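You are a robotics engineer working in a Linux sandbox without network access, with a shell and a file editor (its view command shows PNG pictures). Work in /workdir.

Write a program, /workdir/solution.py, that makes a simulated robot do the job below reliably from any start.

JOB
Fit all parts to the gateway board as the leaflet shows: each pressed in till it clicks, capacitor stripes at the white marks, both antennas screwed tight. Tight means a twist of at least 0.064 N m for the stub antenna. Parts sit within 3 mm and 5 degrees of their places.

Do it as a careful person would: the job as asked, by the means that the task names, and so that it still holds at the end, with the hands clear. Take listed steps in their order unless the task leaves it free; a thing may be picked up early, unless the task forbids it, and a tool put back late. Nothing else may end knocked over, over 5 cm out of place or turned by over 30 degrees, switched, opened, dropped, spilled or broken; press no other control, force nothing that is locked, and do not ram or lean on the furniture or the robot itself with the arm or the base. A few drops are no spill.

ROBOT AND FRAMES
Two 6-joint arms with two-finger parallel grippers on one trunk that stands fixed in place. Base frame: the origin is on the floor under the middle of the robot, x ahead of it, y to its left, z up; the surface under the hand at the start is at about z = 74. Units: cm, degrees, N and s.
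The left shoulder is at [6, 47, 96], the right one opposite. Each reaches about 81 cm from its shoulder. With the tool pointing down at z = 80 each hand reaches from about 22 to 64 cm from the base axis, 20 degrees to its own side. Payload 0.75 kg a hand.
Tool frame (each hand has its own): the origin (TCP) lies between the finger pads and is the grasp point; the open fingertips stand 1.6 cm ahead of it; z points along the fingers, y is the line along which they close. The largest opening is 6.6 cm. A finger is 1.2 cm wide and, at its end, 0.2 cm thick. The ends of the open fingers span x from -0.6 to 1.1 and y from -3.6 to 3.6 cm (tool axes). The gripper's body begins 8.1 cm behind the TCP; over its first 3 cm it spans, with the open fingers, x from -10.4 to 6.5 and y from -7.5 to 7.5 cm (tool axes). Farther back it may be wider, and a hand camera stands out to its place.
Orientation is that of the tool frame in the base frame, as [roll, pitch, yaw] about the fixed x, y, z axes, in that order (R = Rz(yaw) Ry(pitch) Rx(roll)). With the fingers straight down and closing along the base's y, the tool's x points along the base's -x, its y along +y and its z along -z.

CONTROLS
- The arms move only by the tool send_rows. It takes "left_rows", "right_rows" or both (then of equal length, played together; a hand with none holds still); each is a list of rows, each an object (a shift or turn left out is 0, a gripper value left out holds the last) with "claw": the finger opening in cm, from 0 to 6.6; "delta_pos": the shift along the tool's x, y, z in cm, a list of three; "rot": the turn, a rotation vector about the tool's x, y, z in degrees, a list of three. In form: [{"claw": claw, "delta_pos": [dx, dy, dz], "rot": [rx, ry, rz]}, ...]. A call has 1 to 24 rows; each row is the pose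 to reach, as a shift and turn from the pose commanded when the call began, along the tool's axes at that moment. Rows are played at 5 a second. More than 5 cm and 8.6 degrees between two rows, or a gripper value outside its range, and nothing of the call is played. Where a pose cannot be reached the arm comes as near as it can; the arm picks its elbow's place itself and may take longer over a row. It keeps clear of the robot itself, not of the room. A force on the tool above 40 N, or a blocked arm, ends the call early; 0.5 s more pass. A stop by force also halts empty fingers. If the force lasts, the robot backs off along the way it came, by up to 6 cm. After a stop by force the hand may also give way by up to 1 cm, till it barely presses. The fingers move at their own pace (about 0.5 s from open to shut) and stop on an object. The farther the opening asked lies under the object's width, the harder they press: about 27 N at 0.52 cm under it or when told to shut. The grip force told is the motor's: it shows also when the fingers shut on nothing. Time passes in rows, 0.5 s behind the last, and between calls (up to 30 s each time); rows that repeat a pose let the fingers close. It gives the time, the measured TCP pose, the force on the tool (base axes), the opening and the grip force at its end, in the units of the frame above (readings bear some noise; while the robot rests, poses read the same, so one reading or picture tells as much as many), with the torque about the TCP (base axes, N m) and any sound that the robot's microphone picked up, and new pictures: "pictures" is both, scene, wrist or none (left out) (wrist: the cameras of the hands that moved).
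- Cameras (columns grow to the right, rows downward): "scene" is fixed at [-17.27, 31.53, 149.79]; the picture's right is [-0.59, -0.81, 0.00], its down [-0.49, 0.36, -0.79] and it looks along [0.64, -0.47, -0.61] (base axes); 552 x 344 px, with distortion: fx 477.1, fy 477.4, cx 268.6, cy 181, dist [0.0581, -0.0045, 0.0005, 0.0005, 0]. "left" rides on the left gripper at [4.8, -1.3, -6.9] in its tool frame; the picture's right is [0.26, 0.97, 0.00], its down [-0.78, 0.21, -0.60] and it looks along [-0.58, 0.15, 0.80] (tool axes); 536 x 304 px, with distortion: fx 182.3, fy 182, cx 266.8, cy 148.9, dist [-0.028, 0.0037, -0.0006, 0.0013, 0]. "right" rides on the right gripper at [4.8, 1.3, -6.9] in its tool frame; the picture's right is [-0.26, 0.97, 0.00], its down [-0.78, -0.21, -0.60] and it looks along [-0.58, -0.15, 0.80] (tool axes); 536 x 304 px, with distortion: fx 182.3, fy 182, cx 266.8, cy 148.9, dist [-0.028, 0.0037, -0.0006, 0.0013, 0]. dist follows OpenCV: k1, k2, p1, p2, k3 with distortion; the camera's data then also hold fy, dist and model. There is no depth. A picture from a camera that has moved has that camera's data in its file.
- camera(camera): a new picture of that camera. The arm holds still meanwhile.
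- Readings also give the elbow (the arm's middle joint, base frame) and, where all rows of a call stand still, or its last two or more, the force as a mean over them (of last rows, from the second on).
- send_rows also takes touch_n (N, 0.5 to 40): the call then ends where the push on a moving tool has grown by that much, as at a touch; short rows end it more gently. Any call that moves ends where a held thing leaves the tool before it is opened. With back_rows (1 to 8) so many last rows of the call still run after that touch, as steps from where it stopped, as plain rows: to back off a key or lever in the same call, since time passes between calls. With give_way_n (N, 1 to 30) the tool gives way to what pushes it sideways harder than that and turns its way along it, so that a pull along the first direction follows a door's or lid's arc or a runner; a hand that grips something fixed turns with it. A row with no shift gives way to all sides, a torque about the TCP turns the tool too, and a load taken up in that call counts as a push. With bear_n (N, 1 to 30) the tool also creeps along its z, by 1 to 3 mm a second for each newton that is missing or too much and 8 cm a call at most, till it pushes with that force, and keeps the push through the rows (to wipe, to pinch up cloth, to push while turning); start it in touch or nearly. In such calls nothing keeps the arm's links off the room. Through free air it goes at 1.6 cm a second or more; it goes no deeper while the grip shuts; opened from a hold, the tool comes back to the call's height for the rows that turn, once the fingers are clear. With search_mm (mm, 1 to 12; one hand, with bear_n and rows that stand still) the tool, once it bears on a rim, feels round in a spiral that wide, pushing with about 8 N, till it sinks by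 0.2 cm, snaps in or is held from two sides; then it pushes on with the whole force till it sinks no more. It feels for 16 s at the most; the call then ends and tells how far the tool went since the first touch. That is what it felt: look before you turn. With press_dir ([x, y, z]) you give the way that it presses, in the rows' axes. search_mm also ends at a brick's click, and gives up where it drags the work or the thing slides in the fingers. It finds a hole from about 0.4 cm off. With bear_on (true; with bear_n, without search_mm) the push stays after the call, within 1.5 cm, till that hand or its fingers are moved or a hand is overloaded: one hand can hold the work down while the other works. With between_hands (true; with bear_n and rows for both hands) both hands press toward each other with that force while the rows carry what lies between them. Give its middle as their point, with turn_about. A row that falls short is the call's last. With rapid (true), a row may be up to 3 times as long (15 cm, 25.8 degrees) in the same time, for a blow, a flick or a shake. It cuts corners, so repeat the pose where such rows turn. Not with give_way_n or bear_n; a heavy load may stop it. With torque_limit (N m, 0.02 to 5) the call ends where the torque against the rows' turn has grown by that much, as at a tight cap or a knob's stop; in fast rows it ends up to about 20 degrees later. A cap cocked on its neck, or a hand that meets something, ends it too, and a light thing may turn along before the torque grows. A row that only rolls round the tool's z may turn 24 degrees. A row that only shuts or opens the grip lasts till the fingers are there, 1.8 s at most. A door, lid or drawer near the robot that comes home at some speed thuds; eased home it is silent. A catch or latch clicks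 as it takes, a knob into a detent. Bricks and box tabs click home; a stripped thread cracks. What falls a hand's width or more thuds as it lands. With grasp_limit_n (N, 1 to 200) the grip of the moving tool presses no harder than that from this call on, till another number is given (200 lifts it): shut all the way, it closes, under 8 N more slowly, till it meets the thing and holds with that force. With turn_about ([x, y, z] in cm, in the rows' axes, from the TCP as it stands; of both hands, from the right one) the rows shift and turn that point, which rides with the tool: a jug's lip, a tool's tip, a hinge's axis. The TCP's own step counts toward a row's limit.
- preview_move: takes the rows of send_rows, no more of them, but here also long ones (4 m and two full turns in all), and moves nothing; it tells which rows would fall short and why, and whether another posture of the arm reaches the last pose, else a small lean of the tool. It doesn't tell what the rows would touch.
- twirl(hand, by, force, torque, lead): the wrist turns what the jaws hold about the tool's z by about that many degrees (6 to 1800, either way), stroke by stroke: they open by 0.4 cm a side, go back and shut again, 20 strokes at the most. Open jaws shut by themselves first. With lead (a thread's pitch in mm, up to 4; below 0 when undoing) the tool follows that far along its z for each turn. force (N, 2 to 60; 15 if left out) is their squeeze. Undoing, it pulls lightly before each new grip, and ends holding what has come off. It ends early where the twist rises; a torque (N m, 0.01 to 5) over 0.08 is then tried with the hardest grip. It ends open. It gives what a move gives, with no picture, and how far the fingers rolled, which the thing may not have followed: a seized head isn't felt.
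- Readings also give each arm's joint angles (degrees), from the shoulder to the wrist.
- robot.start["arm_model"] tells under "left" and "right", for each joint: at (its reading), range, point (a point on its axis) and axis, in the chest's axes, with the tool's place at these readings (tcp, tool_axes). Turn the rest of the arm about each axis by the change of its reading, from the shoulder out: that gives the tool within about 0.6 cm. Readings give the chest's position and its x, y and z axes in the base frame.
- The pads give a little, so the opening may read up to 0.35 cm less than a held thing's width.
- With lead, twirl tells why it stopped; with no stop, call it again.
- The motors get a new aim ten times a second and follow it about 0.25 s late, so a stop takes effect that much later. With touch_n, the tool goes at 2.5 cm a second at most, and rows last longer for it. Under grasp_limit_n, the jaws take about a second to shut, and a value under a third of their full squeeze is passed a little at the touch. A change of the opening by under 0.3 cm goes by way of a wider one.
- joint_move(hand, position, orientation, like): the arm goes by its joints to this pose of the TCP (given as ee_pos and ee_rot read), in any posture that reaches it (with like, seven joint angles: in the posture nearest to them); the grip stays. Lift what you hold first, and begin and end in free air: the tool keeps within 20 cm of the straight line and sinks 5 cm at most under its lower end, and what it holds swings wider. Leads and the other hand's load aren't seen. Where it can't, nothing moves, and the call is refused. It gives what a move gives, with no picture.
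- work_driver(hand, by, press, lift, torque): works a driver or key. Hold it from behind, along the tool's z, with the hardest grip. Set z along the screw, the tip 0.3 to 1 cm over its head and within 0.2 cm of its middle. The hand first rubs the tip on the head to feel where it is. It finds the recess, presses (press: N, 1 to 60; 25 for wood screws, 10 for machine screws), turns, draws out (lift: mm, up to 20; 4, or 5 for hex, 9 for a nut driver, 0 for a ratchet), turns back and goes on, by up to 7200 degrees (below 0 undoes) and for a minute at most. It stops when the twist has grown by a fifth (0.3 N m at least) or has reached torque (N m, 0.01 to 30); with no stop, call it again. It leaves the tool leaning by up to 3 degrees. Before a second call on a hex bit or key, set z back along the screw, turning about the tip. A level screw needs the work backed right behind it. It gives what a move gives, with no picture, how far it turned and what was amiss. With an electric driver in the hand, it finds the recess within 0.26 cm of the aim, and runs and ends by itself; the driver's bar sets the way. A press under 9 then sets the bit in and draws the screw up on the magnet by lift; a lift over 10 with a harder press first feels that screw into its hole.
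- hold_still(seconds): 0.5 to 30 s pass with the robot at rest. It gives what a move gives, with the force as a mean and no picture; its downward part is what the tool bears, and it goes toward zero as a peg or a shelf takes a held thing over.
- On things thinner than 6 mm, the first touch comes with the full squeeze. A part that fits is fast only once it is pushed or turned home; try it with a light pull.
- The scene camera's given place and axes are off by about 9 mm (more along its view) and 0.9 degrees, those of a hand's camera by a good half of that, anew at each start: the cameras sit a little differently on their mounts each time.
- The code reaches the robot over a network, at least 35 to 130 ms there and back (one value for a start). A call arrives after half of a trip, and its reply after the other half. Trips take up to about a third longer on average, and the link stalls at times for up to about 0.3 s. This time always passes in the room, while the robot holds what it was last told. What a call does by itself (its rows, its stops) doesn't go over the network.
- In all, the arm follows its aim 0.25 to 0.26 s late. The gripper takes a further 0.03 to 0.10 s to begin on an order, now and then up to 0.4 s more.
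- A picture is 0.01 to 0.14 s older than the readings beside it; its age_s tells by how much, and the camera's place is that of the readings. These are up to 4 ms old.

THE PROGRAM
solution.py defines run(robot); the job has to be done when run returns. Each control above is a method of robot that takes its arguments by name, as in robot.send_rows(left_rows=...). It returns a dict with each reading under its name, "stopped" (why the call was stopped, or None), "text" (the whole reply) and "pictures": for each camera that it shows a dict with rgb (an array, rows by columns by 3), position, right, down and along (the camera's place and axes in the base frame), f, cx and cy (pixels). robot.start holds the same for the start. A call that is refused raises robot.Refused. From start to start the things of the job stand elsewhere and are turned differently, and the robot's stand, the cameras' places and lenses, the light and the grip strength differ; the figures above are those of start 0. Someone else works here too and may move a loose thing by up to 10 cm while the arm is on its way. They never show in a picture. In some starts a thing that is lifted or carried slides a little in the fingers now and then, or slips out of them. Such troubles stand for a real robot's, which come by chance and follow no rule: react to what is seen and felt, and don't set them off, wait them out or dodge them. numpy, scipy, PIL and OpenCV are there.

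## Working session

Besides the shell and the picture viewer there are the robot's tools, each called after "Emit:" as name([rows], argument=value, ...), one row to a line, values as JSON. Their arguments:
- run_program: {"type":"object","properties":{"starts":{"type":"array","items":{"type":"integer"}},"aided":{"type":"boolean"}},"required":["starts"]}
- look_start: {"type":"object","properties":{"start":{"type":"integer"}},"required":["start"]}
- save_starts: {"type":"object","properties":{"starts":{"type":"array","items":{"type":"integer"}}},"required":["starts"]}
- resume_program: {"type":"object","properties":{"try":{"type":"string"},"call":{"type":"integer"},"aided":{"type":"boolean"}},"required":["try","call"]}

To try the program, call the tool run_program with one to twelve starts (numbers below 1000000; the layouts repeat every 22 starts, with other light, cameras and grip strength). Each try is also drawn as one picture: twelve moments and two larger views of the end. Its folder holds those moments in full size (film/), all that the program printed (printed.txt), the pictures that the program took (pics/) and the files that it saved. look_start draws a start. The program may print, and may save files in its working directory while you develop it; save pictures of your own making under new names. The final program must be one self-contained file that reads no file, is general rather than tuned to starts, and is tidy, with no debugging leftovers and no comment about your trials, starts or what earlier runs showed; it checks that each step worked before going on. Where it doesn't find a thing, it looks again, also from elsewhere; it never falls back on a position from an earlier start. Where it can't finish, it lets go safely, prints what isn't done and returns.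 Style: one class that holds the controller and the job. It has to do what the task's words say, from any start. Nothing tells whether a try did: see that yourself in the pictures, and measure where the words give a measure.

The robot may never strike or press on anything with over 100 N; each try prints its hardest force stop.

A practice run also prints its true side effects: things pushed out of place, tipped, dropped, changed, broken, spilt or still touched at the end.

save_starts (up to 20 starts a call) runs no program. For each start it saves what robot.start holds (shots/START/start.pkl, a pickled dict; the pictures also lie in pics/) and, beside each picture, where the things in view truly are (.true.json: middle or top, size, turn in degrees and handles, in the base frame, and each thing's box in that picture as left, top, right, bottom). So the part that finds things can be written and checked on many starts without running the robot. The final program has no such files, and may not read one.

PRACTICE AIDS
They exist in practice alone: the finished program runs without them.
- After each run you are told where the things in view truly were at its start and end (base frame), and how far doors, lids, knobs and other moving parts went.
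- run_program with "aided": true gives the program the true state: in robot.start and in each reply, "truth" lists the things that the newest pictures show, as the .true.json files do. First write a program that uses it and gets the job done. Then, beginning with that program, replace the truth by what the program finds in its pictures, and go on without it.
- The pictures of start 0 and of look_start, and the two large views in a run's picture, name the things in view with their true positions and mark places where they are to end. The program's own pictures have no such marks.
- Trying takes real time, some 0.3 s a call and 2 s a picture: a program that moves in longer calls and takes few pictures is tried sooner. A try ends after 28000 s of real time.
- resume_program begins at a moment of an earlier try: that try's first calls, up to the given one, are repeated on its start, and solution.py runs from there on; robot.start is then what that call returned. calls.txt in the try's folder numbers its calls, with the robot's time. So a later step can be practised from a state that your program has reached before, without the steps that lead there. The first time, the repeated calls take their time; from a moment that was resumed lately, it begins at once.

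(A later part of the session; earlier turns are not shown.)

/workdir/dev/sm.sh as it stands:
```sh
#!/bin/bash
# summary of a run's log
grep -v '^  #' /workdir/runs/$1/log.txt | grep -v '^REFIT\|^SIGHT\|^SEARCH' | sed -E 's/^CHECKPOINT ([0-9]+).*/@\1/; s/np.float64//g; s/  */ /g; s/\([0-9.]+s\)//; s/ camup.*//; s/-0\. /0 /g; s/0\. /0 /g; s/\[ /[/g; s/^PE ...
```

```bash
cd /workdir; dev/sm.sh 021_start0 170
```

```text
see long can [45.1 10.6 74.9] up[-0.31 0.01 0.95] m1.11 lean; capacitor [65.9 -49.6 75. ] up[-0.31 -0.95 0 ] m0.81; orange radio card [65.3 -59.9 74.9] up[-1. -0.08 -0.01
@44 see small can [39.3 -47.6 74.5] up[0 0 1.] m1.41 ex 
@47 PLAN small can [39.3 -47.6 74.5] up[0 0 1.] m1.41 ex -> right SH2 more0 slant 0>0 w2.70+1.4 tip[0 0 0.48] y[0 -1. 0.]
FEEL_IN small can True off [-0.09 -0.05 -0.02 0.26 0.1 0.07] depth 0.60 
PRESS_HOME small can True off [-0.06 -0.01 -0.13 0.36 0.09 -0.02] 
@65 see long can [45.2 10.7 75. ] up[0.32 -0.02 0.95] m1.29 ex lean 
@69 PLAN long can [45.2 10.7 75. ] up[0.32 -0.02 0.95] m1.29 ex lean -> left None more1 slant 8>10 w4.90+1.4 tip[-0.12 0 0.48] y[0 1. 0.]
@82 see long can [28.1 0.9 74.4] up[0.02 0 1. ] m1.20 ex 
@85 PLAN long can [28.1 0.9 74.4] up[0.02 0 1. ] m1.20 ex -> right SH3 more0 slant 1>0 w2.50+1.4 tip[0 0 0.6] y[1. 0 0.]
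FEEL_IN long can True off [0.01 -0.05 0.12 0.73 0.15 -0.04] depth 0.60 
PRESS_HOME long can True off [0.05 -0.05 0 0.73 0.15 -0.04] 
@102 see medium can [53.4 20.5 74.8] up[0.11 0.12 0.99] m1.27 ex lean 
@106 PLAN medium can [53.4 20.5 74.8] up[0.11 0.12 0.99] m1.27 ex lean -> left None more1 slant 7>10 w2.90+1.4 tip[0 -0.12 0.48] y[-1. 0 0.]
@118 see medium can [27.9 1.1 74.5] up[0 0.01 1. ] m1.31 ex 
@122 PLAN medium can [27.9 1.1 74.5] up[0 0.01 1. ] m1.31 ex -> right SH1 more0 slant 10>10 w2.90+1.4 tip[0 -0.12 0.48] y[-1. 0 0.]
FEEL_IN medium can True off [-0.08 -0.12 0.3 -0.38 0.33 0.27] depth 0.60 
PRESS_HOME medium can True off [0.05 -0.09 -0.38 -0.09 -0.08 -0.09] 
@143 see heat sink [61. -71.2 75.3] up[-0.3 -0.03 0.95] m0.87 ex lean; capacitor [65.9 -49.8 75. ] up[-0.36 -0.93 0 ] m0.74 
@146 PLAN heat sink [61. -71.2 75.3] up[-0.3 -0.03 0.95] m0.87 ex lean -> right U1 more0 slant 25>20 w2.60+1.4 tip[0 0.24 1. ] y[1. 0 0.]
FEEL_IN heat sink True off [-0.02 -0.04 0.26 -0.37 1.01 -0.29] depth 0.93 
PRESS_HOME heat sink True off [0.02 -0.04 0.19 -0.26 1. -0.28] 
@164 see antenna [48.7 -4.2 77.3] up[0 0 1.] m0.72 ex 
@167 see antenna [47.9 -60.5 77.3] up[-0.01 0 1. ] m0.70 ex; red fuse [54.7 -56.1 74.6] up[0 1. 0.06] m1.01 
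see 
see heat sink [27.9 -9.7 74.8] up[0 0 1.] m0.75 
@176 see heat sink [27.9 -9.6 74.9] up[0 0 1.] m0.83 ex 
@178 PLAN heat sink [27.9 -9.6 74.9] up[0 0 1.] m0.83 ex -> right U2 more0 slant 0>0 w2.60+1.4 tip[0 0 0.76] y[-1. 0 0.]
FEEL_IN heat sink True off [-0.07 -0.08 0.28 -0.5 -0.11 -0.13] depth 0.93 
PRESS_HOME heat sink True off [-0.01 -0.08 0.11 -0.39 -0.11 -0.12] 
@197 see red fuse [54.7 -56. 74.7] up[0 1. 0.05] m1.07 ex 
@200 PLAN red fuse [54.7 -56. 74.7] up[0 1. 0.05] m1.07 ex -> right None more1 slant 3>3 w1.85+1.4 tip[0 0 1.27] y[-1. 0 0.]
@211 see red fuse [35.3 -30.3 74.2] up[0 1. 0.06] m0.97 ex; 5-way plug [49.5 -10.1 75.8] up[-0.5 -0.35 0.79] m0.60 lean 
@214 PLAN red fuse [35.3 -30.3 74.2] up[0 1. 0.06] m0.97 ex -> right F1 more0 slant 37>50 w1.85+1.4 tip[0 0.12 1.27] y[1. 0 0.]
TROUBLE the red fuse does not sit in the hand as planned
@229 see blue fuse [57.6 -9. 74.7] up[-0.46 0.88 0.1 ] m1.25 ex lean 
@233 PLAN blue fuse [57.6 -9. 74.7] up[-0.46 0.88 0.1 ] m1.25 ex lean NONE 
PLAN_SNATCH blue fuse [57.6 -9. 74.7] up[-0.46 0.88 0.1 ] m1.25 ex lean right cost 6.1 slant 14 y[-0.06 -0.02 1. ] w1.2 o2.8 
@249 see blue fuse [28.2 -28. 74.2] up[0 1. 0.05] m1.49 ex 
@252 PLAN blue fuse [28.2 -28. 74.2] up[0 1. 0.05] m1.49 ex -> right F2 more0 slant 37>50 w1.85+1.4 tip[0 0.12 1.39] y[1. 0 0.]
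FEEL_IN blue fuse True off [0.01 0.03 0.31 -0.19 0.21 0.55] depth 0.65 
PRESS_HOME blue fuse True off [-0.04 -0.03 -0.01 -0.7 0.14 1.12] 
@291 see red fuse [35.7 -30.7 74.2] up[0 1. 0.05] m1.28 ex 
@294 PLAN red fuse [35.7 -30.7 74.2] up[0 1. 0.05] m1.28 ex -> right F1 more0 slant 47>40 w1.85+1.4 tip[0 0.24 1.27] y[-1. 0 0.]
FEEL_IN red fuse True off [0.04 0.06 0.35 -0.12 0.04 0.58] depth 0.65 
PRESS_HOME red fuse True off [0.02 0.06 0.06 -0.85 -0.28 1.52] 
@326 see 3-way plug [66. -36.5 75.2] up[0 0 1.] m1.40 ex 
@329 PLAN 3-way plug [66. -36.5 75.2] up[0 0 1.] m1.40 ex -> right J1 more0 slant 10>10 w1.35+1.4 tip[0.01 -0.12 1.58] y[-1. 0 0.]
FEEL_IN 3-way plug True off [-0.02 -0.02 0.59 0.04 0.55 0.12] depth 0.92 
PRESS_HOME 3-way plug True off [-0.02 0.02 0.13 -0.18 0.28 0.39] 
@350 see 4-way plug [68.7 -17.3 75.3] up[0 0 1.] m1.30 ex 
@354 PLAN 4-way plug [68.7 -17.3 75.3] up[0 0 1.] m1.30 ex NONE 
PLAN_SNATCH 4-way plug [68.7 -17.3 75.3] up[0 0 1.] m1.30 ex right cost 0.1 slant 37 y[-1. -0.06 -0.03] w1.4 o2.4 
@367 see 5-way plug [45.5 -75.8 75.2] up[-0.01 0 1. ] m0.87 ex 
@370 PLAN 5-way plug [45.5 -75.8 75.2] up[-0.01 0 1. ] m0.87 ex -> right J3 more0 slant 0>0 w3.78+1.4 tip[0.01 0 1.33] y[0 1. 0.]
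FEEL_IN 5-way plug True off [0.16 -0.03 0.57 0.63 0.89 0.03] depth 0.92 
PRESS_HOME 5-way plug False off [0.18 0.03 0.33 0.89 0.29 0.52] 
FEEL_IN 5-way plug True off [0.15 0.02 0.55 0.81 -0.14 0.21] depth 0.92 
PRESS_HOME 5-way plug False off [0.11 0.04 0.38 0.79 -0.44 0.23] 
FEEL_IN 5-way plug True off [0.29 -0.1 0.47 0.25 -0.88 0.09] depth 0.92 
PRESS_HOME 5-way plug False off [0.34 -0.07 0.4 0.42 -1.29 0.13] 
TROUBLE the 5-way plug does not go into J3
@441 see 
@443 see 4-way plug [35.8 -30.7 75.2] up[0.01 0 1. ] m1.32 ex 
@445 PLAN 4-way plug [35.8 -30.7 75.2] up[0.01 0 1. ] m1.32 ex -> right J2 more0 slant 0>0 w3.02+1.4 tip[0.01 0 1.45] y[0 -1. 0.]
FEEL_IN 4-way plug False off [0.28 0.07 1.63 -0.04 -1.34 0.7 ] depth 0.92 
FEEL_IN 4-way plug False off [0.27 0.16 0.77 0.31 -0.22 0.37] depth 0.92 
FEEL_IN 4-way plug False off [0.35 -0.13 0.81 -0.21 -1. 0.28] depth 0.92 
TROUBLE the 4-way plug does not go into J2
@606 see 4-way plug [33.1 -30.6 74.6] up[1. 0 -0.] m1.16 
@608 see 4-way plug [33.1 -30.6 74.6] up[1. 0 -0.01] m1.09 ex; 4-way plug [25.2 -29.6 75.3] up[0 0 -1.] m0.39 ex 
@611 PLAN 4-way plug [33.1 -30.6 74.6] up[1. 0 -0.01] m1.09 ex -> right None more2 slant 0>0 w3.02+1.4 tip[-0.23 0 1.7 ] y[0 -1. 0.]
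@625 PLAN 4-way plug [25.2 -29.6 75.3] up[0 0 -1.] m0.39 ex -> right None more1 slant 50>40 w1.35+1.4 tip[0.01 -0.48 1.81] y[-1. 0 0.]
see 
TROUBLE the 4-way plug has been moved
@628 see 4-way plug [35.3 -30 74.6] up[1. 0 -0.] m1.15 ex 
@630 PLAN_SNATCH 4-way plug [35.3 -30 74.6] up[1. 0 -0.] m1.15 ex right cost 0.3 slant 2 y[0 1. 0.01] w3.0 o3.8 
@641 see 4-way plug [35.6 -30.3 74.6] up[1. 0 -0.] m1.19 ex 
@644 PLAN_SNATCH 4-way plug [35.6 -30.3 74.6] up[1. 0 -0.] m1.19 ex right cost 0.2 slant 2 y[0 1. -0.] w3.0 o3.8 
@655 see 4-way plug [35.4 -30.2 74.6] up[1. 0 -0.] m1.16 ex; 5-way plug [50.5 -2.9 75.7] up[0 0 1.] m0.94; purple radio card [50.9 -0.6 76.1] up[0.78 0.1 -0.61] m0.22 lean 
@658 see antenna [48.1 -3.8 77.3] up[0.89 -0.26 0.38] m1.00 lean; purple radio card [51.9 5. 75.1] up[-1. 0 -0.] m0.77 
@659 PLAN_SNATCH 4-way plug [35.4 -30.2 74.6] up[1. 0 -0.] m1.16 ex right cost 0.2 slant 2 y[0 1. -0.] w3.0 o3.8 
@669 see 4-way plug [35.5 -30.2 74.6] up[1. 0 -0.] m1.18 ex; antenna [49.2 -2.8 77.3] up[0 0 1.] m0.30 
@672 PLAN_SNATCH 4-way plug [35.5 -30.2 74.6] up[1. 0 -0.] m1.18 ex right cost 0.2 slant 2 y[0 1. 0.01] w3.0 o3.8 
@683 see 4-way plug [35.6 -30.2 74.6] up[1. 0 -0.] m1.17 ex; 5-way plug [49. -7.6 76.4] up[0 -1. 0.] m0.82 
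@686 see 5-way plug [44.3 -12.6 76.1] up[0.75 0.66 0.09] m0.34 lean; antenna [48.6 -3.4 77.1] up[0.99 0 -0.1 ] m0.90 lean 
@687 TROUBLE no hand can look there
@687 TROUBLE no hand can look there
@687 TROUBLE no hand can look there
@687 PLAN_SNATCH 4-way plug [35.6 -30.2 74.6] up[1. 0 -0.] m1.17 ex right cost 0.1 slant 2 y[0 1. -0.02] w3.0 o3.8 
@698 see 4-way plug [35.5 -30.2 74.6] up[1. 0 -0.] m1.17 ex; antenna [51.3 1.6 76.5] up[0.55 0.19 0.81] m0.63 lean; 5-way plug [52.1 -3.3 75.7] up[0 0 1.] m0.90 
@701 see antenna [48.1 -3.8 77.3] up[0.84 0.49 0.22] m0.95 lean; orange radio card [51.9 4.9 75.6] up[-0.95 0.32 0.03] m1.07 lean 
@702 PLAN_SNATCH 4-way plug [35.5 -30.2 74.6] up[1. 0 -0.] m1.17 ex right cost 0.2 slant 2 y[0 1. -0.] w3.0 o3.8 
@716 see 4-way plug [35.5 -30.2 74.6] up[1. 0 -0.] m1.16 ex; 5-way plug [48.1 -7.3 76.3] up[-0.29 0.95 0.08] m0.81 lean 
@719 see antenna [48.9 -4.3 77.3] up[0 0 1.] m0.55; 4-way plug [44.7 -13.1 78.1] up[-0.25 0.97 0.04] m1.50 lean; 5-way plug [44.7 -23.6 75.8] up[0.17 0.99 0.03] m1.08 lean 
@720 see 4-way plug [44. -22.4 79.2] up[-0.56 0.01 0.83] m0.41 lean; orange radio card [51.5 4. 75.9] up[-0.86 0.49 0.15] m0.85 lean; 5-way plug [44.9 -18.3 77.5] up[1. -0.02 
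@722 PLAN 5-way plug [44.9 -18.3 77.5] up[1. -0.02 -0.05] m0.31 ex lean -> right None more2 slant 27>30 w3.78+0.5 tip[-0.1 0 1.1] y[0 -1. 0.]
TROUBLE the 5-way plug is not gripped as it should be
@735 TROUBLE no hand can look there
@735 see 5-way plug [43.5 -30.7 76.2] up[0.51 -0.83 -0.23] m1.13 lean; 5-way plug [44.7 -12. 75.8] up[0.05 -1. -0.04] m0.95 lean; 4-way plug [43.2 -38. 75.7] up[0.52 -0.85 -0.
@737 see 5-way plug [43.8 -28.2 76. ] up[0.15 -0.98 -0.15] m1.12 lean 
@739 see 
@740 see 
@741 see 4-way plug [43.4 -23.2 75.6] up[0.4 0.91 -0.12] m1.13 lean 
@743 see relay [47.1 -29.7 77.9] up[-0.87 0.5 -0.05] m0.30 ex lean 
@745 PLAN_SNATCH 4-way plug [35.5 -30.2 74.6] up[1. 0 -0.] m1.16 ex right cost 0.2 slant 3 y[0 -1. 0.] w3.0 o3.8 
@758 PLAN 5-way plug [44.3 -13.4 75.9] up[0 1. -0.] m0.49 ex -> right None more1 slant 10>10 w1.35+0.5 tip[0.02 0.84 1.81] y[1. 0 0.]
TROUBLE the 5-way plug is not gripped as it should be
@775 see 4-way plug [35.5 -30.2 74.6] up[1. 0 -0.] m1.18 ex; orange radio card [51.8 5.7 75.3] up[0.92 0.09 0.37] m0.44 lean 
@778 PLAN_SNATCH 4-way plug [35.5 -30.2 74.6] up[1. 0 -0.] m1.18 ex right cost 0.3 slant 2 y[0 1. 0.01] w3.0 o3.8 
@788 see 4-way plug [35.4 -30.2 74.6] up[1. 0 -0.] m1.14 ex; 5-way plug [49. -8. 76.4] up[0 -1. 0.] m0.87 
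@791 see antenna [48.8 -4.2 77.4] up[0 0 1.] m0.59 
@792 PLAN_SNATCH 4-way plug [35.4 -30.2 74.6] up[1. 0 -0.] m1.14 ex right cost 0.3 slant 2 y[0 -1. 0.] w3.0 o3.8 
see 
TROUBLE the 4-way plug has been moved
see 4-way plug [29. -35.3 74.6] up[1. 0 -0.] m1.05; 4-way plug [25.6 -29.3 74.6] up[1. 0 0.] m0.40 
@798 see 4-way plug [29. -35.4 74.6] up[1. 0 -0.] m1.13 ex 
@800 PLAN 4-way plug [29. -35.4 74.6] up[1. 0 -0.] m1.13 ex -> right None more1 slant 40>50 w3.02+1.4 tip[-0.1 0 1.34] y[0 -1. 0.]
@811 see 5-way plug [25.5 -29.6 74.5] up[1. 0 -0.] m0.42 ex 
@814 PLAN 5-way plug [25.5 -29.6 74.5] up[1. 0 -0.] m0.42 ex -> right None more2 slant 10>10 w3.78+1.4 tip[-0.23 0 1.81] y[0 1. 0.]
@829 see 5-way plug [27.8 -30.1 74.6] up[1. 0 -0.] m1.13 ex 
@832 PLAN 5-way plug [27.8 -30.1 74.6] up[1. 0 -0.] m1.13 ex -> right None more1 slant 40>50 w3.78+1.4 tip[0.01 0 1.34] y[0 -1. 0.]
@846 see 5-way plug [26.4 -29. 74.6] up[1. 0 -0.] m0.75 
@848 see 5-way plug [26.4 -29.1 74.5] up[1. 0 -0.] m0.73 ex 
@850 PLAN 5-way plug [26.4 -29.1 74.5] up[1. 0 -0.] m0.73 ex -> right None more2 slant 10>10 w3.78+1.4 tip[-0.23 0 1.81] y[0 1. 0.]
@863 see 5-way plug [27.9 -30.2 74.6] up[1. 0 -0.] m1.15 ex 
@866 PLAN 5-way plug [27.9 -30.2 74.6] up[1. 0 -0.] m1.15 ex -> right None more1 slant 40>50 w3.78+1.4 tip[0.01 0 1.34] y[0 -1. 0.]
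@881 see 4-way plug [25.9 -28.6 74.6] up[1. 0 -0.] m0.49 
@883 see 5-way plug [25.6 -28.8 74.5] up[1. 0 0.] m0.46 ex 
@885 PLAN 5-way plug [25.6 -28.8 74.5] up[1. 0 0.] m0.46 ex -> right None more2 slant 10>10 w3.78+1.4 tip[-0.23 0 1.81] y[0 1. 0.]
@897 see 5-way plug [27.7 -30.2 74.6] up[1. 0 -0.] m1.14 ex 
@900 PLAN 5-way plug [27.7 -30.2 74.6] up[1. 0 -0.] m1.14 ex -> right None more1 slant 40>50 w3.78+1.4 tip[0.01 0 1.34] y[0 -1. 0.]
@913 see 4-way plug [26.6 -28.9 74.6] up[1. 0 0.] m0.80 
@915 see 5-way plug [26.4 -29.2 74.6] up[1. 0 -0.] m0.71 ex 
@917 PLAN 5-way plug [26.4 -29.2 74.6] up[1. 0 -0.] m0.71 ex -> right None more2 slant 10>10 w3.78+1.4 tip[-0.23 0 1.81] y[0 1. 0.]
@931 see 4-way plug [35.5 -30.5 75.2] up[0 0 1.] m1.37 ex 
@934 see relay [33.5 -20.9 75.6] up[0 0 1.] m1.02 ex 
@936 PLAN relay [33.5 -20.9 75.6] up[0 0 1.] m1.02 ex -> right K1 more0 slant 0>0 w2.40+1.4 tip[0 0 1.38] y[-1. 0 0.]
FEEL_IN relay False off [0.25 0 0.86 0.04 0.11 -0.02] depth 0.82 
FEEL_IN relay True off [-0.08 0.12 0.38 -0.65 -0.26 0.16] depth 0.82 
PRESS_HOME relay False off [0.02 0.09 0.21 -0.2 -1.19 0.21] 
FEEL_IN relay True off [-0.1 0.06 0.33 -0.61 0.7 0 ] depth 0.82 
PRESS_HOME relay False off [0.07 0.15 0.28 -0.29 -0.12 0.14] 
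TROUBLE the relay does not go into K1
@1030 see relay [36.9 -22.9 75.7] up[-0.01 0 1. ] m1.05 ex 
@1033 PLAN relay [36.9 -22.9 75.7] up[-0.01 0 1. ] m1.05 ex -> right K1 more0 slant 0>0 w2.40+1.4 tip[0 0 1.38] y[-1. 0 0.]
FEEL_IN relay True off [-0.27 0.09 0.4 -0.21 0.74 -0.01] depth 0.82 
PRESS_HOME relay False off [-0.26 -0.02 0.25 -0.42 0.57 0.31] 
FEEL_IN relay True off [-0.36 0.14 0.03 -0.22 1.19 0.04] depth 0.82 
PRESS_HOME relay False off [-0.18 0.14 0.07 -0.25 1. 0.34] 
FEEL_IN relay True off [-0.2 0.1 0.12 -0.29 1.8 -0.03] depth 0.82 
PRESS_HOME relay False off [-0.14 0.14 -0.05 -0.32 1.5 0 ] 
TROUBLE the relay does not go into K1
@1096 see relay [35.1 -0.1 75.7] up[0 0 1.] m1.07 ex; antenna [48.9 -4.3 77.3] up[0 0 1.] m0.72; purple radio card [52.2 5. 75. ] up[-1. 0 -0.01] m0.65 
@1099 PLAN relay [35.1 -0.1 75.7] up[0 0 1.] m1.07 ex -> right K1 more0 slant 0>0 w2.40+1.4 tip[0 0 1.38] y[1. 0 0.]
FEEL_IN relay True off [-0.12 -0.11 0.18 -0.34 0.82 -0.1 ] depth 0.82 
PRESS_HOME relay False off [-0.01 -0.07 0.15 0.03 0.4 0.01] 
FEEL_IN relay True off [-0.23 -0.05 0.24 2.13 1.1 -0.12] depth 0.82 
PRESS_HOME relay False off [-0.28 0 -0.05 2.24 0.99 -0.19] 
FEEL_IN relay True off [-0.3 -0.01 0.03 0.29 1.23 0.3 ] depth 0.82 
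PRESS_HOME relay False off [-0.2 0 -0.05 0.46 0.82 0.22] 
TROUBLE the relay does not go into K1
@1158 see relay [30.8 -20 75.6] up[0 -0.01 1. ] m1.04 ex 
@1161 PLAN relay [30.8 -20 75.6] up[0 -0.01 1. ] m1.04 ex -> right K1 more0 slant 1>0 w2.40+1.4 tip[0 0 1.38] y[-1. 0 0.]
FEEL_IN relay True off [-0.17 0.03 0.1 -0.51 0.6 0.05] depth 0.82 
PRESS_HOME relay False off [-0.1 0.1 -0.02 -0.43 0.39 0.05] 
FEEL_IN relay True off [-0.23 0.04 0.22 -0.02 1.07 -0.14] depth 0.82 
PRESS_HOME relay False off [-0.16 0.09 -0.04 0.08 0.88 0.07] 
FEEL_IN relay True off [-0.3 0.03 0.05 -0.42 0.92 0.09] depth 0.82 
PRESS_HOME relay False off [-0.17 0.07 -0.02 -0.24 0.61 0.18] 
TROUBLE the relay does not go into K1
@1219 see relay [28.8 -61.9 75.5] up[0 0 1.] m1.04 ex 
@1222 PLAN relay [28.8 -61.9 75.5] up[0 0 1.] m1.04 ex -> right K1 more0 slant 0>0 w2.40+1.4 tip[0 0 1.38] y[-1. 0 0.]
FEEL_IN relay True off [-0.07 0.05 0.1 -0.43 0.17 0.15] depth 0.82 
PRESS_HOME relay False off [0.05 0.09 0.05 -0.07 -0.36 0.15] 
FEEL_IN relay True off [-0.31 0.05 0.16 -0.25 0.91 0.03] depth 0.82 
PRESS_HOME relay False off [-0.21 0.09 -0.1 0.02 0.4 0.14] 
FEEL_IN relay True off [-0.38 0.05 0.21 -0.12 0.74 0.06] depth 0.82 
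PRESS_HOME relay False off [-0.35 0.08 0.16 -0.02 0.73 -0.03] 
TROUBLE the relay does not go into K1
@1303 see relay [29.5 -0.5 75.7] up[0 -0.01 1. ] m1.05 ex 
@1307 PLAN relay [29.5 -0.5 75.7] up[0 -0.01 1. ] m1.05 ex -> right K1 more0 slant 0>0 w2.40+1.4 tip[0 0 1.38] y[-1. 0 0.]
FEEL_IN relay True off [-0.43 0.03 0.27 -0.09 1.86 0.02] depth 0.82 
PRESS_HOME relay False off [-0.43 0.03 0.25 -0.2 1.76 0.01] 
FEEL_IN relay True off [-0.4 0.04 0.28 -0.1 0.99 -0.37] depth 0.82 
PRESS_HOME relay False off [-0.41 0.07 0.26 0.02 1.07 -0.56] 
FEEL_IN relay True off [-0.22 0.04 0.2 -0.48 1.78 -0.11] depth 0.82 
PRESS_HOME relay False off [-0.22 0.07 0.18 -0.36 1.97 -0.29] 
TROUBLE the relay does not go into K1
@1389 see 
@1392 see relay [37. -23. 75.6] up[0 0 1.] m0.95 ex; relay [32.9 -20.3 74.7] up[0 1. -0.] m1.00 ex 
@1394 PLAN relay [32.9 -20.3 74.7] up[0 1. -0.] m1.00 ex -> right None more1 slant 0>0 w2.40+1.4 tip[0 -0.24 2.1 ] y[1. 0 0.]
@1405 see relay [27.9 -21.1 74.7] up[0 1. -0.01] m0.90 ex 
@1408 PLAN relay [27.9 -21.1 74.7] up[0 1. -0.01] m0.90 ex -> right K1 more0 slant 41>50 w2.40+1.4 tip[0 -0.12 1.62] y[1. 0 0.]
FEEL_IN relay True off [0.15 -0.18 0.35 -0.57 -0.57 -0.05] depth 0.82 
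PRESS_HOME relay False off [0.32 -0.45 0.15 -3.36 -1.41 4.02] 
FEEL_IN relay True off [-0.02 0.47 0.49 0.28 -0.69 1.16] depth 0.82 
PRESS_HOME relay False off [0.08 0.52 0.55 -2.95 -1.57 5.25] 
FEEL_IN relay True off [-0.04 0.36 0.33 0.05 -0.93 1.57] depth 0.82 
PRESS_HOME relay False off [0.08 0.39 0.37 -3.16 -1.91 5.75] 
TROUBLE the relay does not go into K1
@1514 PLAN relay [37. -23. 75.6] up[0 0 1.] m0.95 ex -> right K1 more0 slant 0>0 w2.40+1.4 tip[0 0 1.38] y[-1. 0 0.]
FEEL_IN relay True off [-0.23 0.04 0.22 -0.85 1.68 0.19] depth 0.82 
PRESS_HOME relay False off [-0.12 0.07 0.14 -0.76 1.48 0.29] 
FEEL_IN relay True off [-0.26 0.04 0.14 -1.61 0.99 -0.01] depth 0.82 
PRESS_HOME relay False off [-0.32 0.03 0 -1.71 0.99 -0.1 ] 
FEEL_IN relay True off [-0.26 0.03 0.34 -1.07 2.01 -0.02] depth 0.82 
PRESS_HOME relay False off [-0.23 0.07 0.34 -1.18 2.02 0.07] 
TROUBLE the relay does not go into K1
@1571 see relay [27.8 -21.9 74.7] up[0 1. 0.] m0.94 ex; 4-way plug [54.7 -8.4 75.7] up[0 0 -1.] m0.92 
@1574 PLAN relay [27.8 -21.9 74.7] up[0 1. 0.] m0.94 ex -> right K1 more0 slant 40>50 w2.40+1.4 tip[0 -0.12 1.62] y[1. 0 0.]
FEEL_IN relay True off [-0.06 -0.25 0.29 -0.15 -0.05 0.31] depth 0.82 
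PRESS_HOME relay False off [0.08 -0.41 0.14 -3.26 -0.95 3.61] 
FEEL_IN relay True off [-0.23 0.11 0.44 -1.65 -0.33 1.34] depth 0.82 
PRESS_HOME relay False off [-0.15 0.14 0.54 -3.82 -0.81 4. ] 
FEEL_IN relay True off [-0.23 0.45 0.42 -0.25 0.26 0.8 ] depth 0.82 
PRESS_HOME relay False off [-0.13 0.47 0.49 -2.43 -0.24 3.74] 
TROUBLE the relay does not go into K1
@1644 real 4680.517410516739 cpu 221.697728846 mem 275
```

View /workdir/runs/021_start0/film.png

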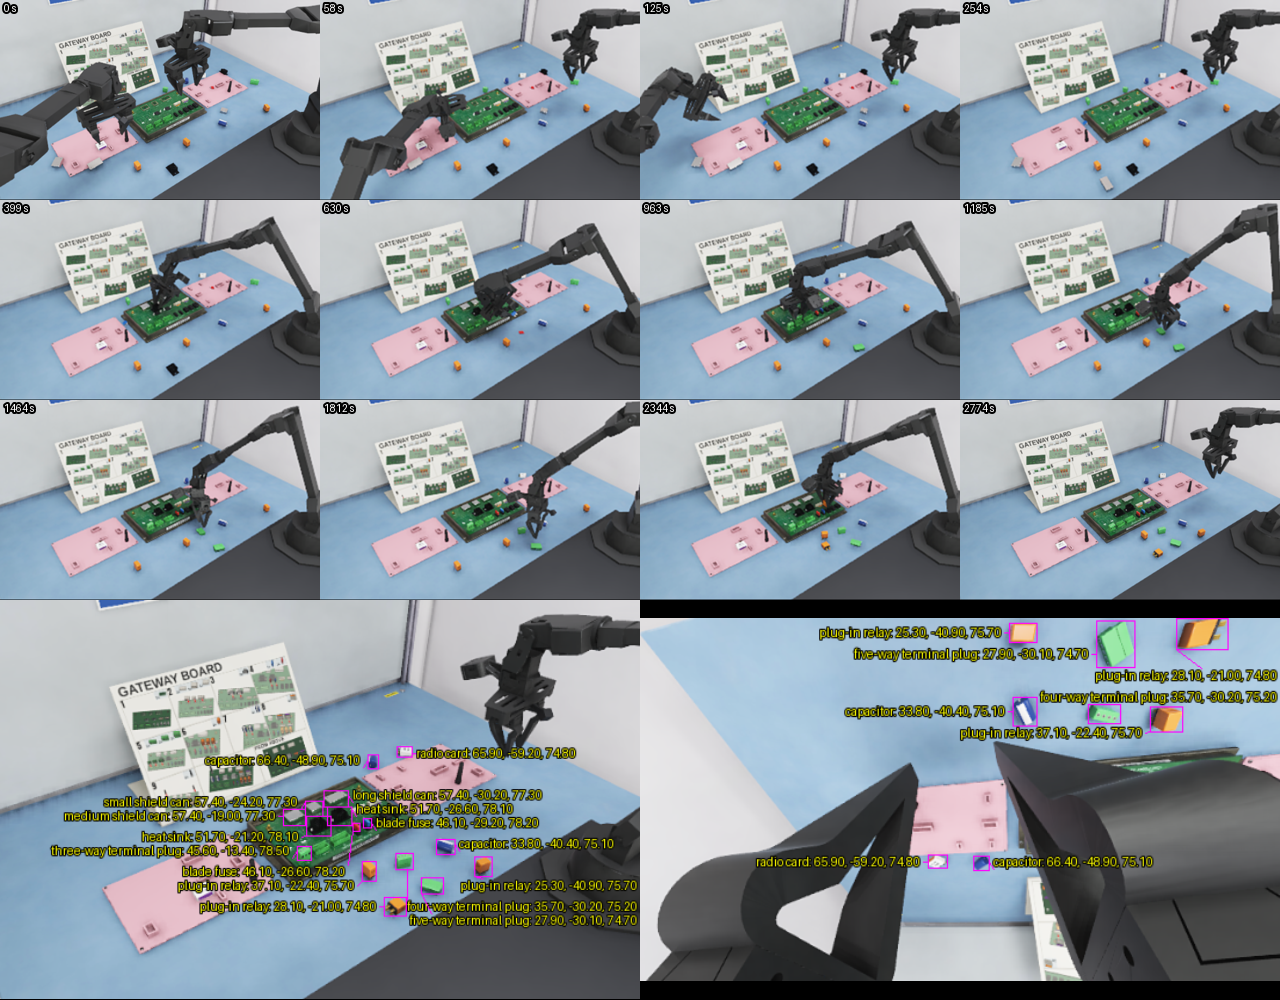

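```bash
cd /workdir; cat dev/cl.sh; dev/cl.sh 021_start0 330 410 | cut -c1-190
```

```text
#!/bin/bash
# cl.sh RUN from to: the calls' log
awk -v a=$2 -v b=$3 '/^  #/{n=substr($1,2)+0} n>=a&&n<=b' /workdir/runs/$1/log.txt | sed -E 's/np.float64//g; s/  */ /g; s/-0\. /0 /g; s/\. / /g; s/\.\]/]/g; s/\[ /[/g; s/ t[0-9.]+ / /; s/array//; s/\([0-9.]+s\)//' | cut -c1-${4:-170}
 #330 travel/go_over r [12.86 -11.07 3 ] z [0.15 0.1 -0.98] F [-1 -1 2] w 6.62 0.0 
 #331 rest/pick r [12.7 -11.06 2.73] z [0.14 0.1 -0.99] F [-12 -1 -1] w 2.83 0.0 
 #332 creep/pick r [12.86 -11.07 1.3 ] z [0.14 0.09 -0.99] F [-20 -4 2] w 2.83 0.1 
 #333 creep/pick r [12.99 -11.08 0.53] z [0.15 0.09 -0.98] F [-4 0 3] w 2.83 0.1 
 #334 creep/pick r [12.79 -11.02 0.38] z [0.14 0.1 -0.99] F [-1 0 -1] w 2.83 0.1 
 #335 creep/line_up r [12.97 -11.07 0.41] z [0.14 0.1 -0.98] F [8 2 -2] w 2.83 0.1 
 #336 rest/pick r [13 -11.07 0.4 ] z [0.15 0.1 -0.98] F [8 1 -0] w 1.25 23.7 
 #337 lift/pick r* [13.23 -10.8 0.12] rv [0.8 0.2 122.7] F [0 0 -5] w 1.25 22.7 
REFIT 1.36 [-0.01 0.11 -0.09 0.47 -0.13 -0.24] 
 #338 travel/go_over r* [4.81 2.72 4.99] rv [6.1 -12.2 -114.3] F [20 9 -2] w 1.25 23.1 
 #339 travel/go_over r* [-6.07 11.57 2.3 ] rv [0.2 -0.2 -0.1] F [3 0 3] w 1.25 23.2 
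REFIT 0.45 [-0.01 -0.03 0.09 0.25 0.21 -0.36] 
SIGHT_SOCKET seat [-6.01 11.67 0.08] fix [0.06 0.07 0 0.04 0 0.03] part-seat [-0.02 -0.12 2.12 -0.09 -0.37 0.31] 
 #340 creep/insert r* [-6 11.55 1.43] rv [-0.3 -0.2 0 ] F [-12 -11 2] w 1.25 22.9 
REFIT 0.35 [-0.02 0 -0.02 0.31 -0.9 -0.33] 
SIGHT_SOCKET seat [-6.01 11.64 0.09] fix [0.06 0.04 0.01 -0.08 -0.02 0.11] part-seat [0.02 -0.05 1.36 0.65 -0.4 0.29] 
 #341 creep/line_up r* [-5.95 11.74 1.42] rv [0.3 0.1 0.2] F [-15 -12 2] w 1.25 23.4 
 #342 touch_down/feel_in r* [-6.05 11.66 0.82] rv [0.1 0.4 0.2] F [-3 -3 5] w 1.25 22.6 
 #343 bear/feel_in r* [-6.04 11.63 0.68] rv [0 0.5 0.2] F [-2 -1 7] w 1.25 22.7 
FEEL_IN 3-way plug True off [-0.02 -0.02 0.59 0.04 0.55 0.12] depth 0.92 
 #344 creep/press_home r* [-6.01 11.63 0.67] rv [-0.1 0.4 0.2] F [-3 -2 8] w 1.25 22.9 
 #345 bear/press_home r* [-6.03 11.67 0.58] rv [-0.1 0.3 0.4] F [4 5 11] w 1.25 23.2 
 #346 bear/press_home r* [-6.02 11.66 0.41] rv [-0.1 0.2 0.4] F [-3 -2 15] w 1.25 22.9 
 #347 bear/press_home r* [-6.01 11.68 0.12] rv [-0.2 0.2 0.5] F [7 6 17] w 1.25 22.7 heard: snap
 #348 rest/press_home r* [-6.04 11.67 0.22] rv [-0.3 0.3 0.5] F [-10 -9 1] w 1.25 23.1 
PRESS_HOME 3-way plug True off [-0.02 0.02 0.13 -0.18 0.28 0.39] 
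 #349 rest/let_go r [-5.82 12.23 3.17] z [-0.02 -0.19 -0.98] F [10 8 -1] w 2.77 0.0 
 #350 lift/let_go r [-5.79 12.25 6.49] z [-0.02 -0.19 -0.98] F [-1 0 -6] w 2.77 0.0 
CHECKPOINT 350 4-way plug [68.8 -17.3 75.2] up[0 0 1] m1.02 cpu 80
 #351 travel/look_from r [14 7.39 2.18] z [0.51 0.3 -0.81] F [-17 -8 2] w 2.77 0.0 
 #352 rest/look_from r [14.04 7.45 2.27] z [0.51 0.3 -0.81] F [-13 -5 2] w 6.61 0.1 
 #353 travel/look_from r [14.11 5.15 8.29] z [0.51 0.3 -0.81] F [18 8 -4] w 6.61 0.1 
 #354 travel/look_from r [13.76 6.82 2.07] z [0.5 0.3 -0.81] F [-16 -7 4] w 6.61 0.1 
PERCEIVE 4-way plug [68.7 -17.3 75.3] up[0 0 1] m1.30 ex 
CHECKPOINT 354 4-way plug [68.7 -17.3 75.3] up[0 0 1] m1.30 ex cpu 82
PLAN 4-way plug [68.7 -17.3 75.3] up[0 0 1] m1.30 ex NONE 
PLAN_SNATCH 4-way plug [68.7 -17.3 75.3] up[0 0 1] m1.30 ex right cost 0.1 slant 37 y[-1 -0.06 -0.03] w1.4 o2.4 
 #355 travel/go_over r [14.25 7.1 7.65] z [0.52 0.12 -0.84] F [-17 -9 1] w 6.61 0.1 
 #356 travel/go_over r [15.03 8.44 2.51] z [0.6 -0.06 -0.79] F [-13 -10 3] w 6.61 0.1 
 #357 rest/pick r [15.23 8.64 3.09] z [0.61 -0.05 -0.79] F [-19 -12 3] w 2.41 0.1 
 #358 creep/pick r [15.19 8.61 1.03] z [0.61 -0.05 -0.79] F [4 1 4] w 2.41 0.1 
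 #359 creep/line_up r [14.97 8.52 0.89] z [0.6 -0.06 -0.8 ] F [3 1 -4] w 2.41 0.0 
 #360 creep/pick r [15.02 8.66 0.14] z [0.61 -0.05 -0.79] F [3 2 3] w 2.41 0.2 
 #361 creep/pick r [14.93 8.64 -0.29] z [0.61 -0.05 -0.79] F [-2 -2 2] w 2.41 0.1 
 #362 rest/pick r [14.92 8.64 -0.27] z [0.6 -0.05 -0.8 ] F [-11 -7 -0] w 1.28 27.3 
 #363 lift/pick r* [15.91 8.57 0.16] rv [1.6 -1.4 82.9] F [20 13 -6] w 1.27 27.6 
REFIT 1.38 [-0.02 0.06 -0.01 0.35 -0.34 0.22] 
 #364 travel/go_over r* [-17.13 -5.08 -1.57] rv [0 0.1 0.8] F [-5 -5 3] w 1.27 26.7 
REFIT 1.34 [-0.01 0.01 -0.05 0.26 0.03 0.18] 
 #365 creep/lay_down r* [-17.16 -5.14 -2.64] rv [-0.1 -0.1 1 ] F [-5 -3 9] w 1.27 27.3 
 #366 rest/let_go r [-17.01 -4.2 -0.52] z [0.01 -0.61 -0.79] F [2 3 -3] w 2.75 0.2 
 #367 lift/let_go r [-16.84 -4.15 2.96] z [0.01 -0.61 -0.79] F [5 6 -6] w 2.75 0.0 
CHECKPOINT 367 5-way plug [45.5 -75.8 75.2] up[0 0 1] m1.01 cpu 83
 #368 travel/look_from r [-4.93 -49.3 2.38] z [-0.35 -0.21 -0.91] F [4 -1 4] w 2.75 0.2 
 #369 rest/look_from r [-4.79 -49.33 2.65] z [-0.35 -0.21 -0.91] F [-13 6 1] w 6.59 0.1 
 #370 travel/look_from r [-6.16 -52.21 2.6 ] z [0 0.4 -0.92] F [0 0 4] w 6.59 0.1 
PERCEIVE 5-way plug [45.5 -75.8 75.2] up[-0.01 0 1 ] m0.87 ex 
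CHECKPOINT 370 5-way plug [45.5 -75.8 75.2] up[-0.01 0 1 ] m0.87 ex cpu 85
PLAN 5-way plug [45.5 -75.8 75.2] up[-0.01 0 1 ] m0.87 ex -> right J3 more0 slant 0>0 w3.78+1.4 tip[0.01 0 1.33] y[0 1 0] camup 0.0>0.0 
 #371 travel/go_over r [-5.7 -51.63 31.33] z [0.16 0.03 -0.99] F [-14 11 -10] w 6.59 0.1 
 #372 travel/go_over r [-6.21 -50.53 2.92] z [-0.01 0 -1 ] F [2 -1 4] w 6.59 0.1 
 #373 rest/pick r [-6.2 -50.53 3 ] z [-0.01 0.01 -1 ] F [-4 3 -0] w 5.17 0.1 
 #374 creep/pick r [-6.46 -50.64 1.27] z [-0.01 0.01 -1 ] F [2 -1 4] w 5.17 0.0 
 #375 creep/line_up r [-6.68 -50.47 1.23] z [-0.02 0.02 -1 ] F [-4 3 -1] w 5.17 0.1 
 #376 creep/pick r [-6.56 -50.56 0.22] z [-0.02 0.02 -1 ] F [0 0 3] w 5.17 0.0 
 #377 rest/pick r [-6.58 -50.53 0.17] z [-0.02 0.02 -1 ] F [-7 4 0] w 3.68 25.4 
 #378 lift/pick r* [-6.85 -50.18 0.14] rv [0.5 1.3 -52.5] F [-2 0 -5] w 3.68 24.9 
REFIT 1.14 [0.12 0.01 -0.08 0.02 4.97 -0.08] 
 #379 travel/go_over r* [-5.95 2.84 2.16] rv [0.1 -0.1 0.1] F [2 2 4] w 3.68 25.3 
REFIT 0.20 [0.02 0.02 0.03 -0.19 0.82 0.01] 
SIGHT_SOCKET seat [-6 2.74 0.05] fix [0.07 0.04 -0.03 0.07 -0.15 0 ] part-seat [0.02 0.12 2.08 0.24 0.92 0.15] 
 #380 creep/insert r* [-5.9 2.85 1.33] rv [0.6 0.4 0.1] F [2 1 4] w 3.68 24.9 
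REFIT 0.21 [0 0 0 0 0 0] 
SIGHT_SOCKET seat [-6.03 2.75 0.08] fix [0.05 0.04 0 0.05 -0.01 -0.07] part-seat [0.12 0.1 1.25 0.56 0.36 0.12] 
 #381 creep/line_up r* [-5.86 2.71 1.31] rv [0.4 0.3 -0.1] F [-3 -2 -0] w 3.68 25.1 
 #382 creep/line_up r* [-5.82 2.78 1.36] rv [0.7 0.4 0.1] F [-2 -1 -0] w 3.68 25.5 
 #383 creep/line_up r* [-5.84 2.8 1.36] rv [0.8 0.5 0.1] F [-4 -2 -0] w 3.68 25.7 
 #384 touch_down/feel_in r* [-5.85 2.69 0.74] rv [0.6 0.9 0 ] F [-8 -4 5] w 3.68 25.4 
 #385 bear/feel_in r* [-5.87 2.72 0.65] rv [0.7 0.9 0 ] F [-1 0 8] w 3.68 25.4 
FEEL_IN 5-way plug True off [0.16 -0.03 0.57 0.63 0.89 0.03] depth 0.92 
 #386 creep/press_home r* [-5.79 2.79 0.58] rv [0.8 0.7 0 ] F [-5 -2 11] w 3.68 25.7 
 #387 bear/press_home r* [-5.79 2.79 0.56] rv [0.7 0.6 0.1] F [6 4 12] w 3.68 25.4 
 #388 bear/press_home r* [-5.78 2.79 0.54] rv [0.7 0.5 0.2] F [4 2 16] w 3.68 25.8 
 #389 bear/press_home r* [-5.8 2.78 0.49] rv [0.7 0.4 0.2] F [3 3 21] w 3.68 25.6 
 #390 bear/press_home r* [-5.8 2.78 0.45] rv [0.8 0.4 0.3] F [1 2 25] w 3.68 24.9 
 #391 bear/press_home r* [-5.78 2.8 0.39] rv [0.8 0.3 0.3] F [5 4 30] w 3.7 24.7 
 #392 bear/press_home r* [-5.82 2.79 0.35] rv [0.8 0.3 0.4] F [4 3 33] w 3.7 25.5 
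 #393 rest/press_home r* [-5.85 2.78 0.41] rv [0.9 0.3 0.5] F [3 3 1] w 3.7 25.5 
PRESS_HOME 5-way plug False off [0.18 0.03 0.33 0.89 0.29 0.52] 
 #394 lift/insert r* [-6.07 2.62 1.74] rv [0.7 0.6 0.7] F [-2 0 -9] w 3.7 25.3 
REFIT 0.22 [-0.05 -0.01 0.02 -0.05 -1.14 -0.11] 
SIGHT_SOCKET seat [-6.13 2.66 0.08] fix [-0.06 -0.04 0 -0.02 -0.11 0.16] part-seat [0.13 -0.05 1.65 0.78 -0.43 0.7 ] 
 #395 creep/insert r* [-6.13 2.6 1.17] rv [0.2 0 0.5] F [-9 -6 1] w 3.7 25.3 
REFIT 0.18 [0 0 0 0 0 -0] 
SIGHT_SOCKET seat [-6.02 2.68 -0.08] fix [0.05 -0.02 -0.16 -0.2 -0.17 0.68] part-seat [-0.11 -0.08 1.25 0.41 0.15 -0.19] 
 #396 creep/line_up r* [-5.92 2.71 1.16] rv [0.6 -0.4 1 ] F [1 1 -1] w 3.7 25.0 
 #397 touch_down/feel_in r* [-5.89 2.71 0.52] rv [0.6 -0.2 0.9] F [-4 -1 3] w 3.7 25.1 
 #398 bear/feel_in r* [-5.87 2.7 0.47] rv [0.6 -0.3 0.9] F [4 3 9] w 3.7 25.4 
FEEL_IN 5-way plug True off [0.15 0.02 0.55 0.81 -0.14 0.21] depth 0.92 
 #399 creep/press_home r* [-5.86 2.73 0.45] rv [0.6 -0.3 0.9] F [-12 -6 10] w 3.7 25.1 
 #400 bear/press_home r* [-5.85 2.74 0.42] rv [0.6 -0.4 0.9] F [2 2 15] w 3.7 25.3 
 #401 bear/press_home r* [-5.84 2.74 0.37] rv [0.7 -0.4 0.9] F [4 2 18] w 3.7 25.2 
 #402 bear/press_home r* [-5.83 2.74 0.35] rv [0.7 -0.5 0.9] F [1 1 24] w 3.7 25.9 
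 #403 bear/press_home r* [-5.83 2.74 0.34] rv [0.7 -0.5 0.9] F [3 3 26] w 3.7 24.9 
 #404 bear/press_home r* [-5.84 2.72 0.3 ] rv [0.7 -0.6 0.9] F [1 0 29] w 3.71 25.6 
 #405 bear/press_home r* [-5.87 2.73 0.25] rv [0.7 -0.6 0.9] F [2 3 33] w 3.71 26.1 
 #406 rest/press_home r* [-5.92 2.73 0.29] rv [0.6 -0.6 0.9] F [-1 -1 1] w 3.67 25.1 
PRESS_HOME 5-way plug False off [0.11 0.04 0.38 0.79 -0.44 0.23] 
 #407 lift/insert r* [-6.06 2.64 1.69] rv [0.6 -0.2 1.1] F [0 0 -9] w 3.67 25.5 
REFIT 0.14 [-0.11 -0.04 0.06 0.12 -2.91 0.18] 
SIGHT_SOCKET seat [-6.1 2.66 0.16] fix [-0.03 -0.04 0.08 0.17 -0.13 -0.1 ] part-seat [0.22 -0.06 1.47 0.3 -2.99 1.02] 
 #408 creep/insert r* [-6.22 2.61 1.25] rv [0.2 0.2 0.2] F [-11 -5 -0] w 3.67 25.3 
REFIT 0.17 [0.09 0 -0.08 0.06 0.92 -0.11] 
SIGHT_SOCKET seat [-6.16 2.79 -0.11] fix [-0.09 0.09 -0.19 -0.49 0.22 0.16] part-seat [-0.17 -0.18 1.43 0.6 0.92 0.17] 
 #409 creep/line_up r* [-6.13 2.76 1.03] rv [-0.7 0.6 0.2] F [-10 -7 -0] w 3.67 25.3 
 #410 creep/line_up r* [-6.09 2.79 1.03] rv [-0.5 0.5 0.1] F [2 2 -2] w 3.67 25.3 
```

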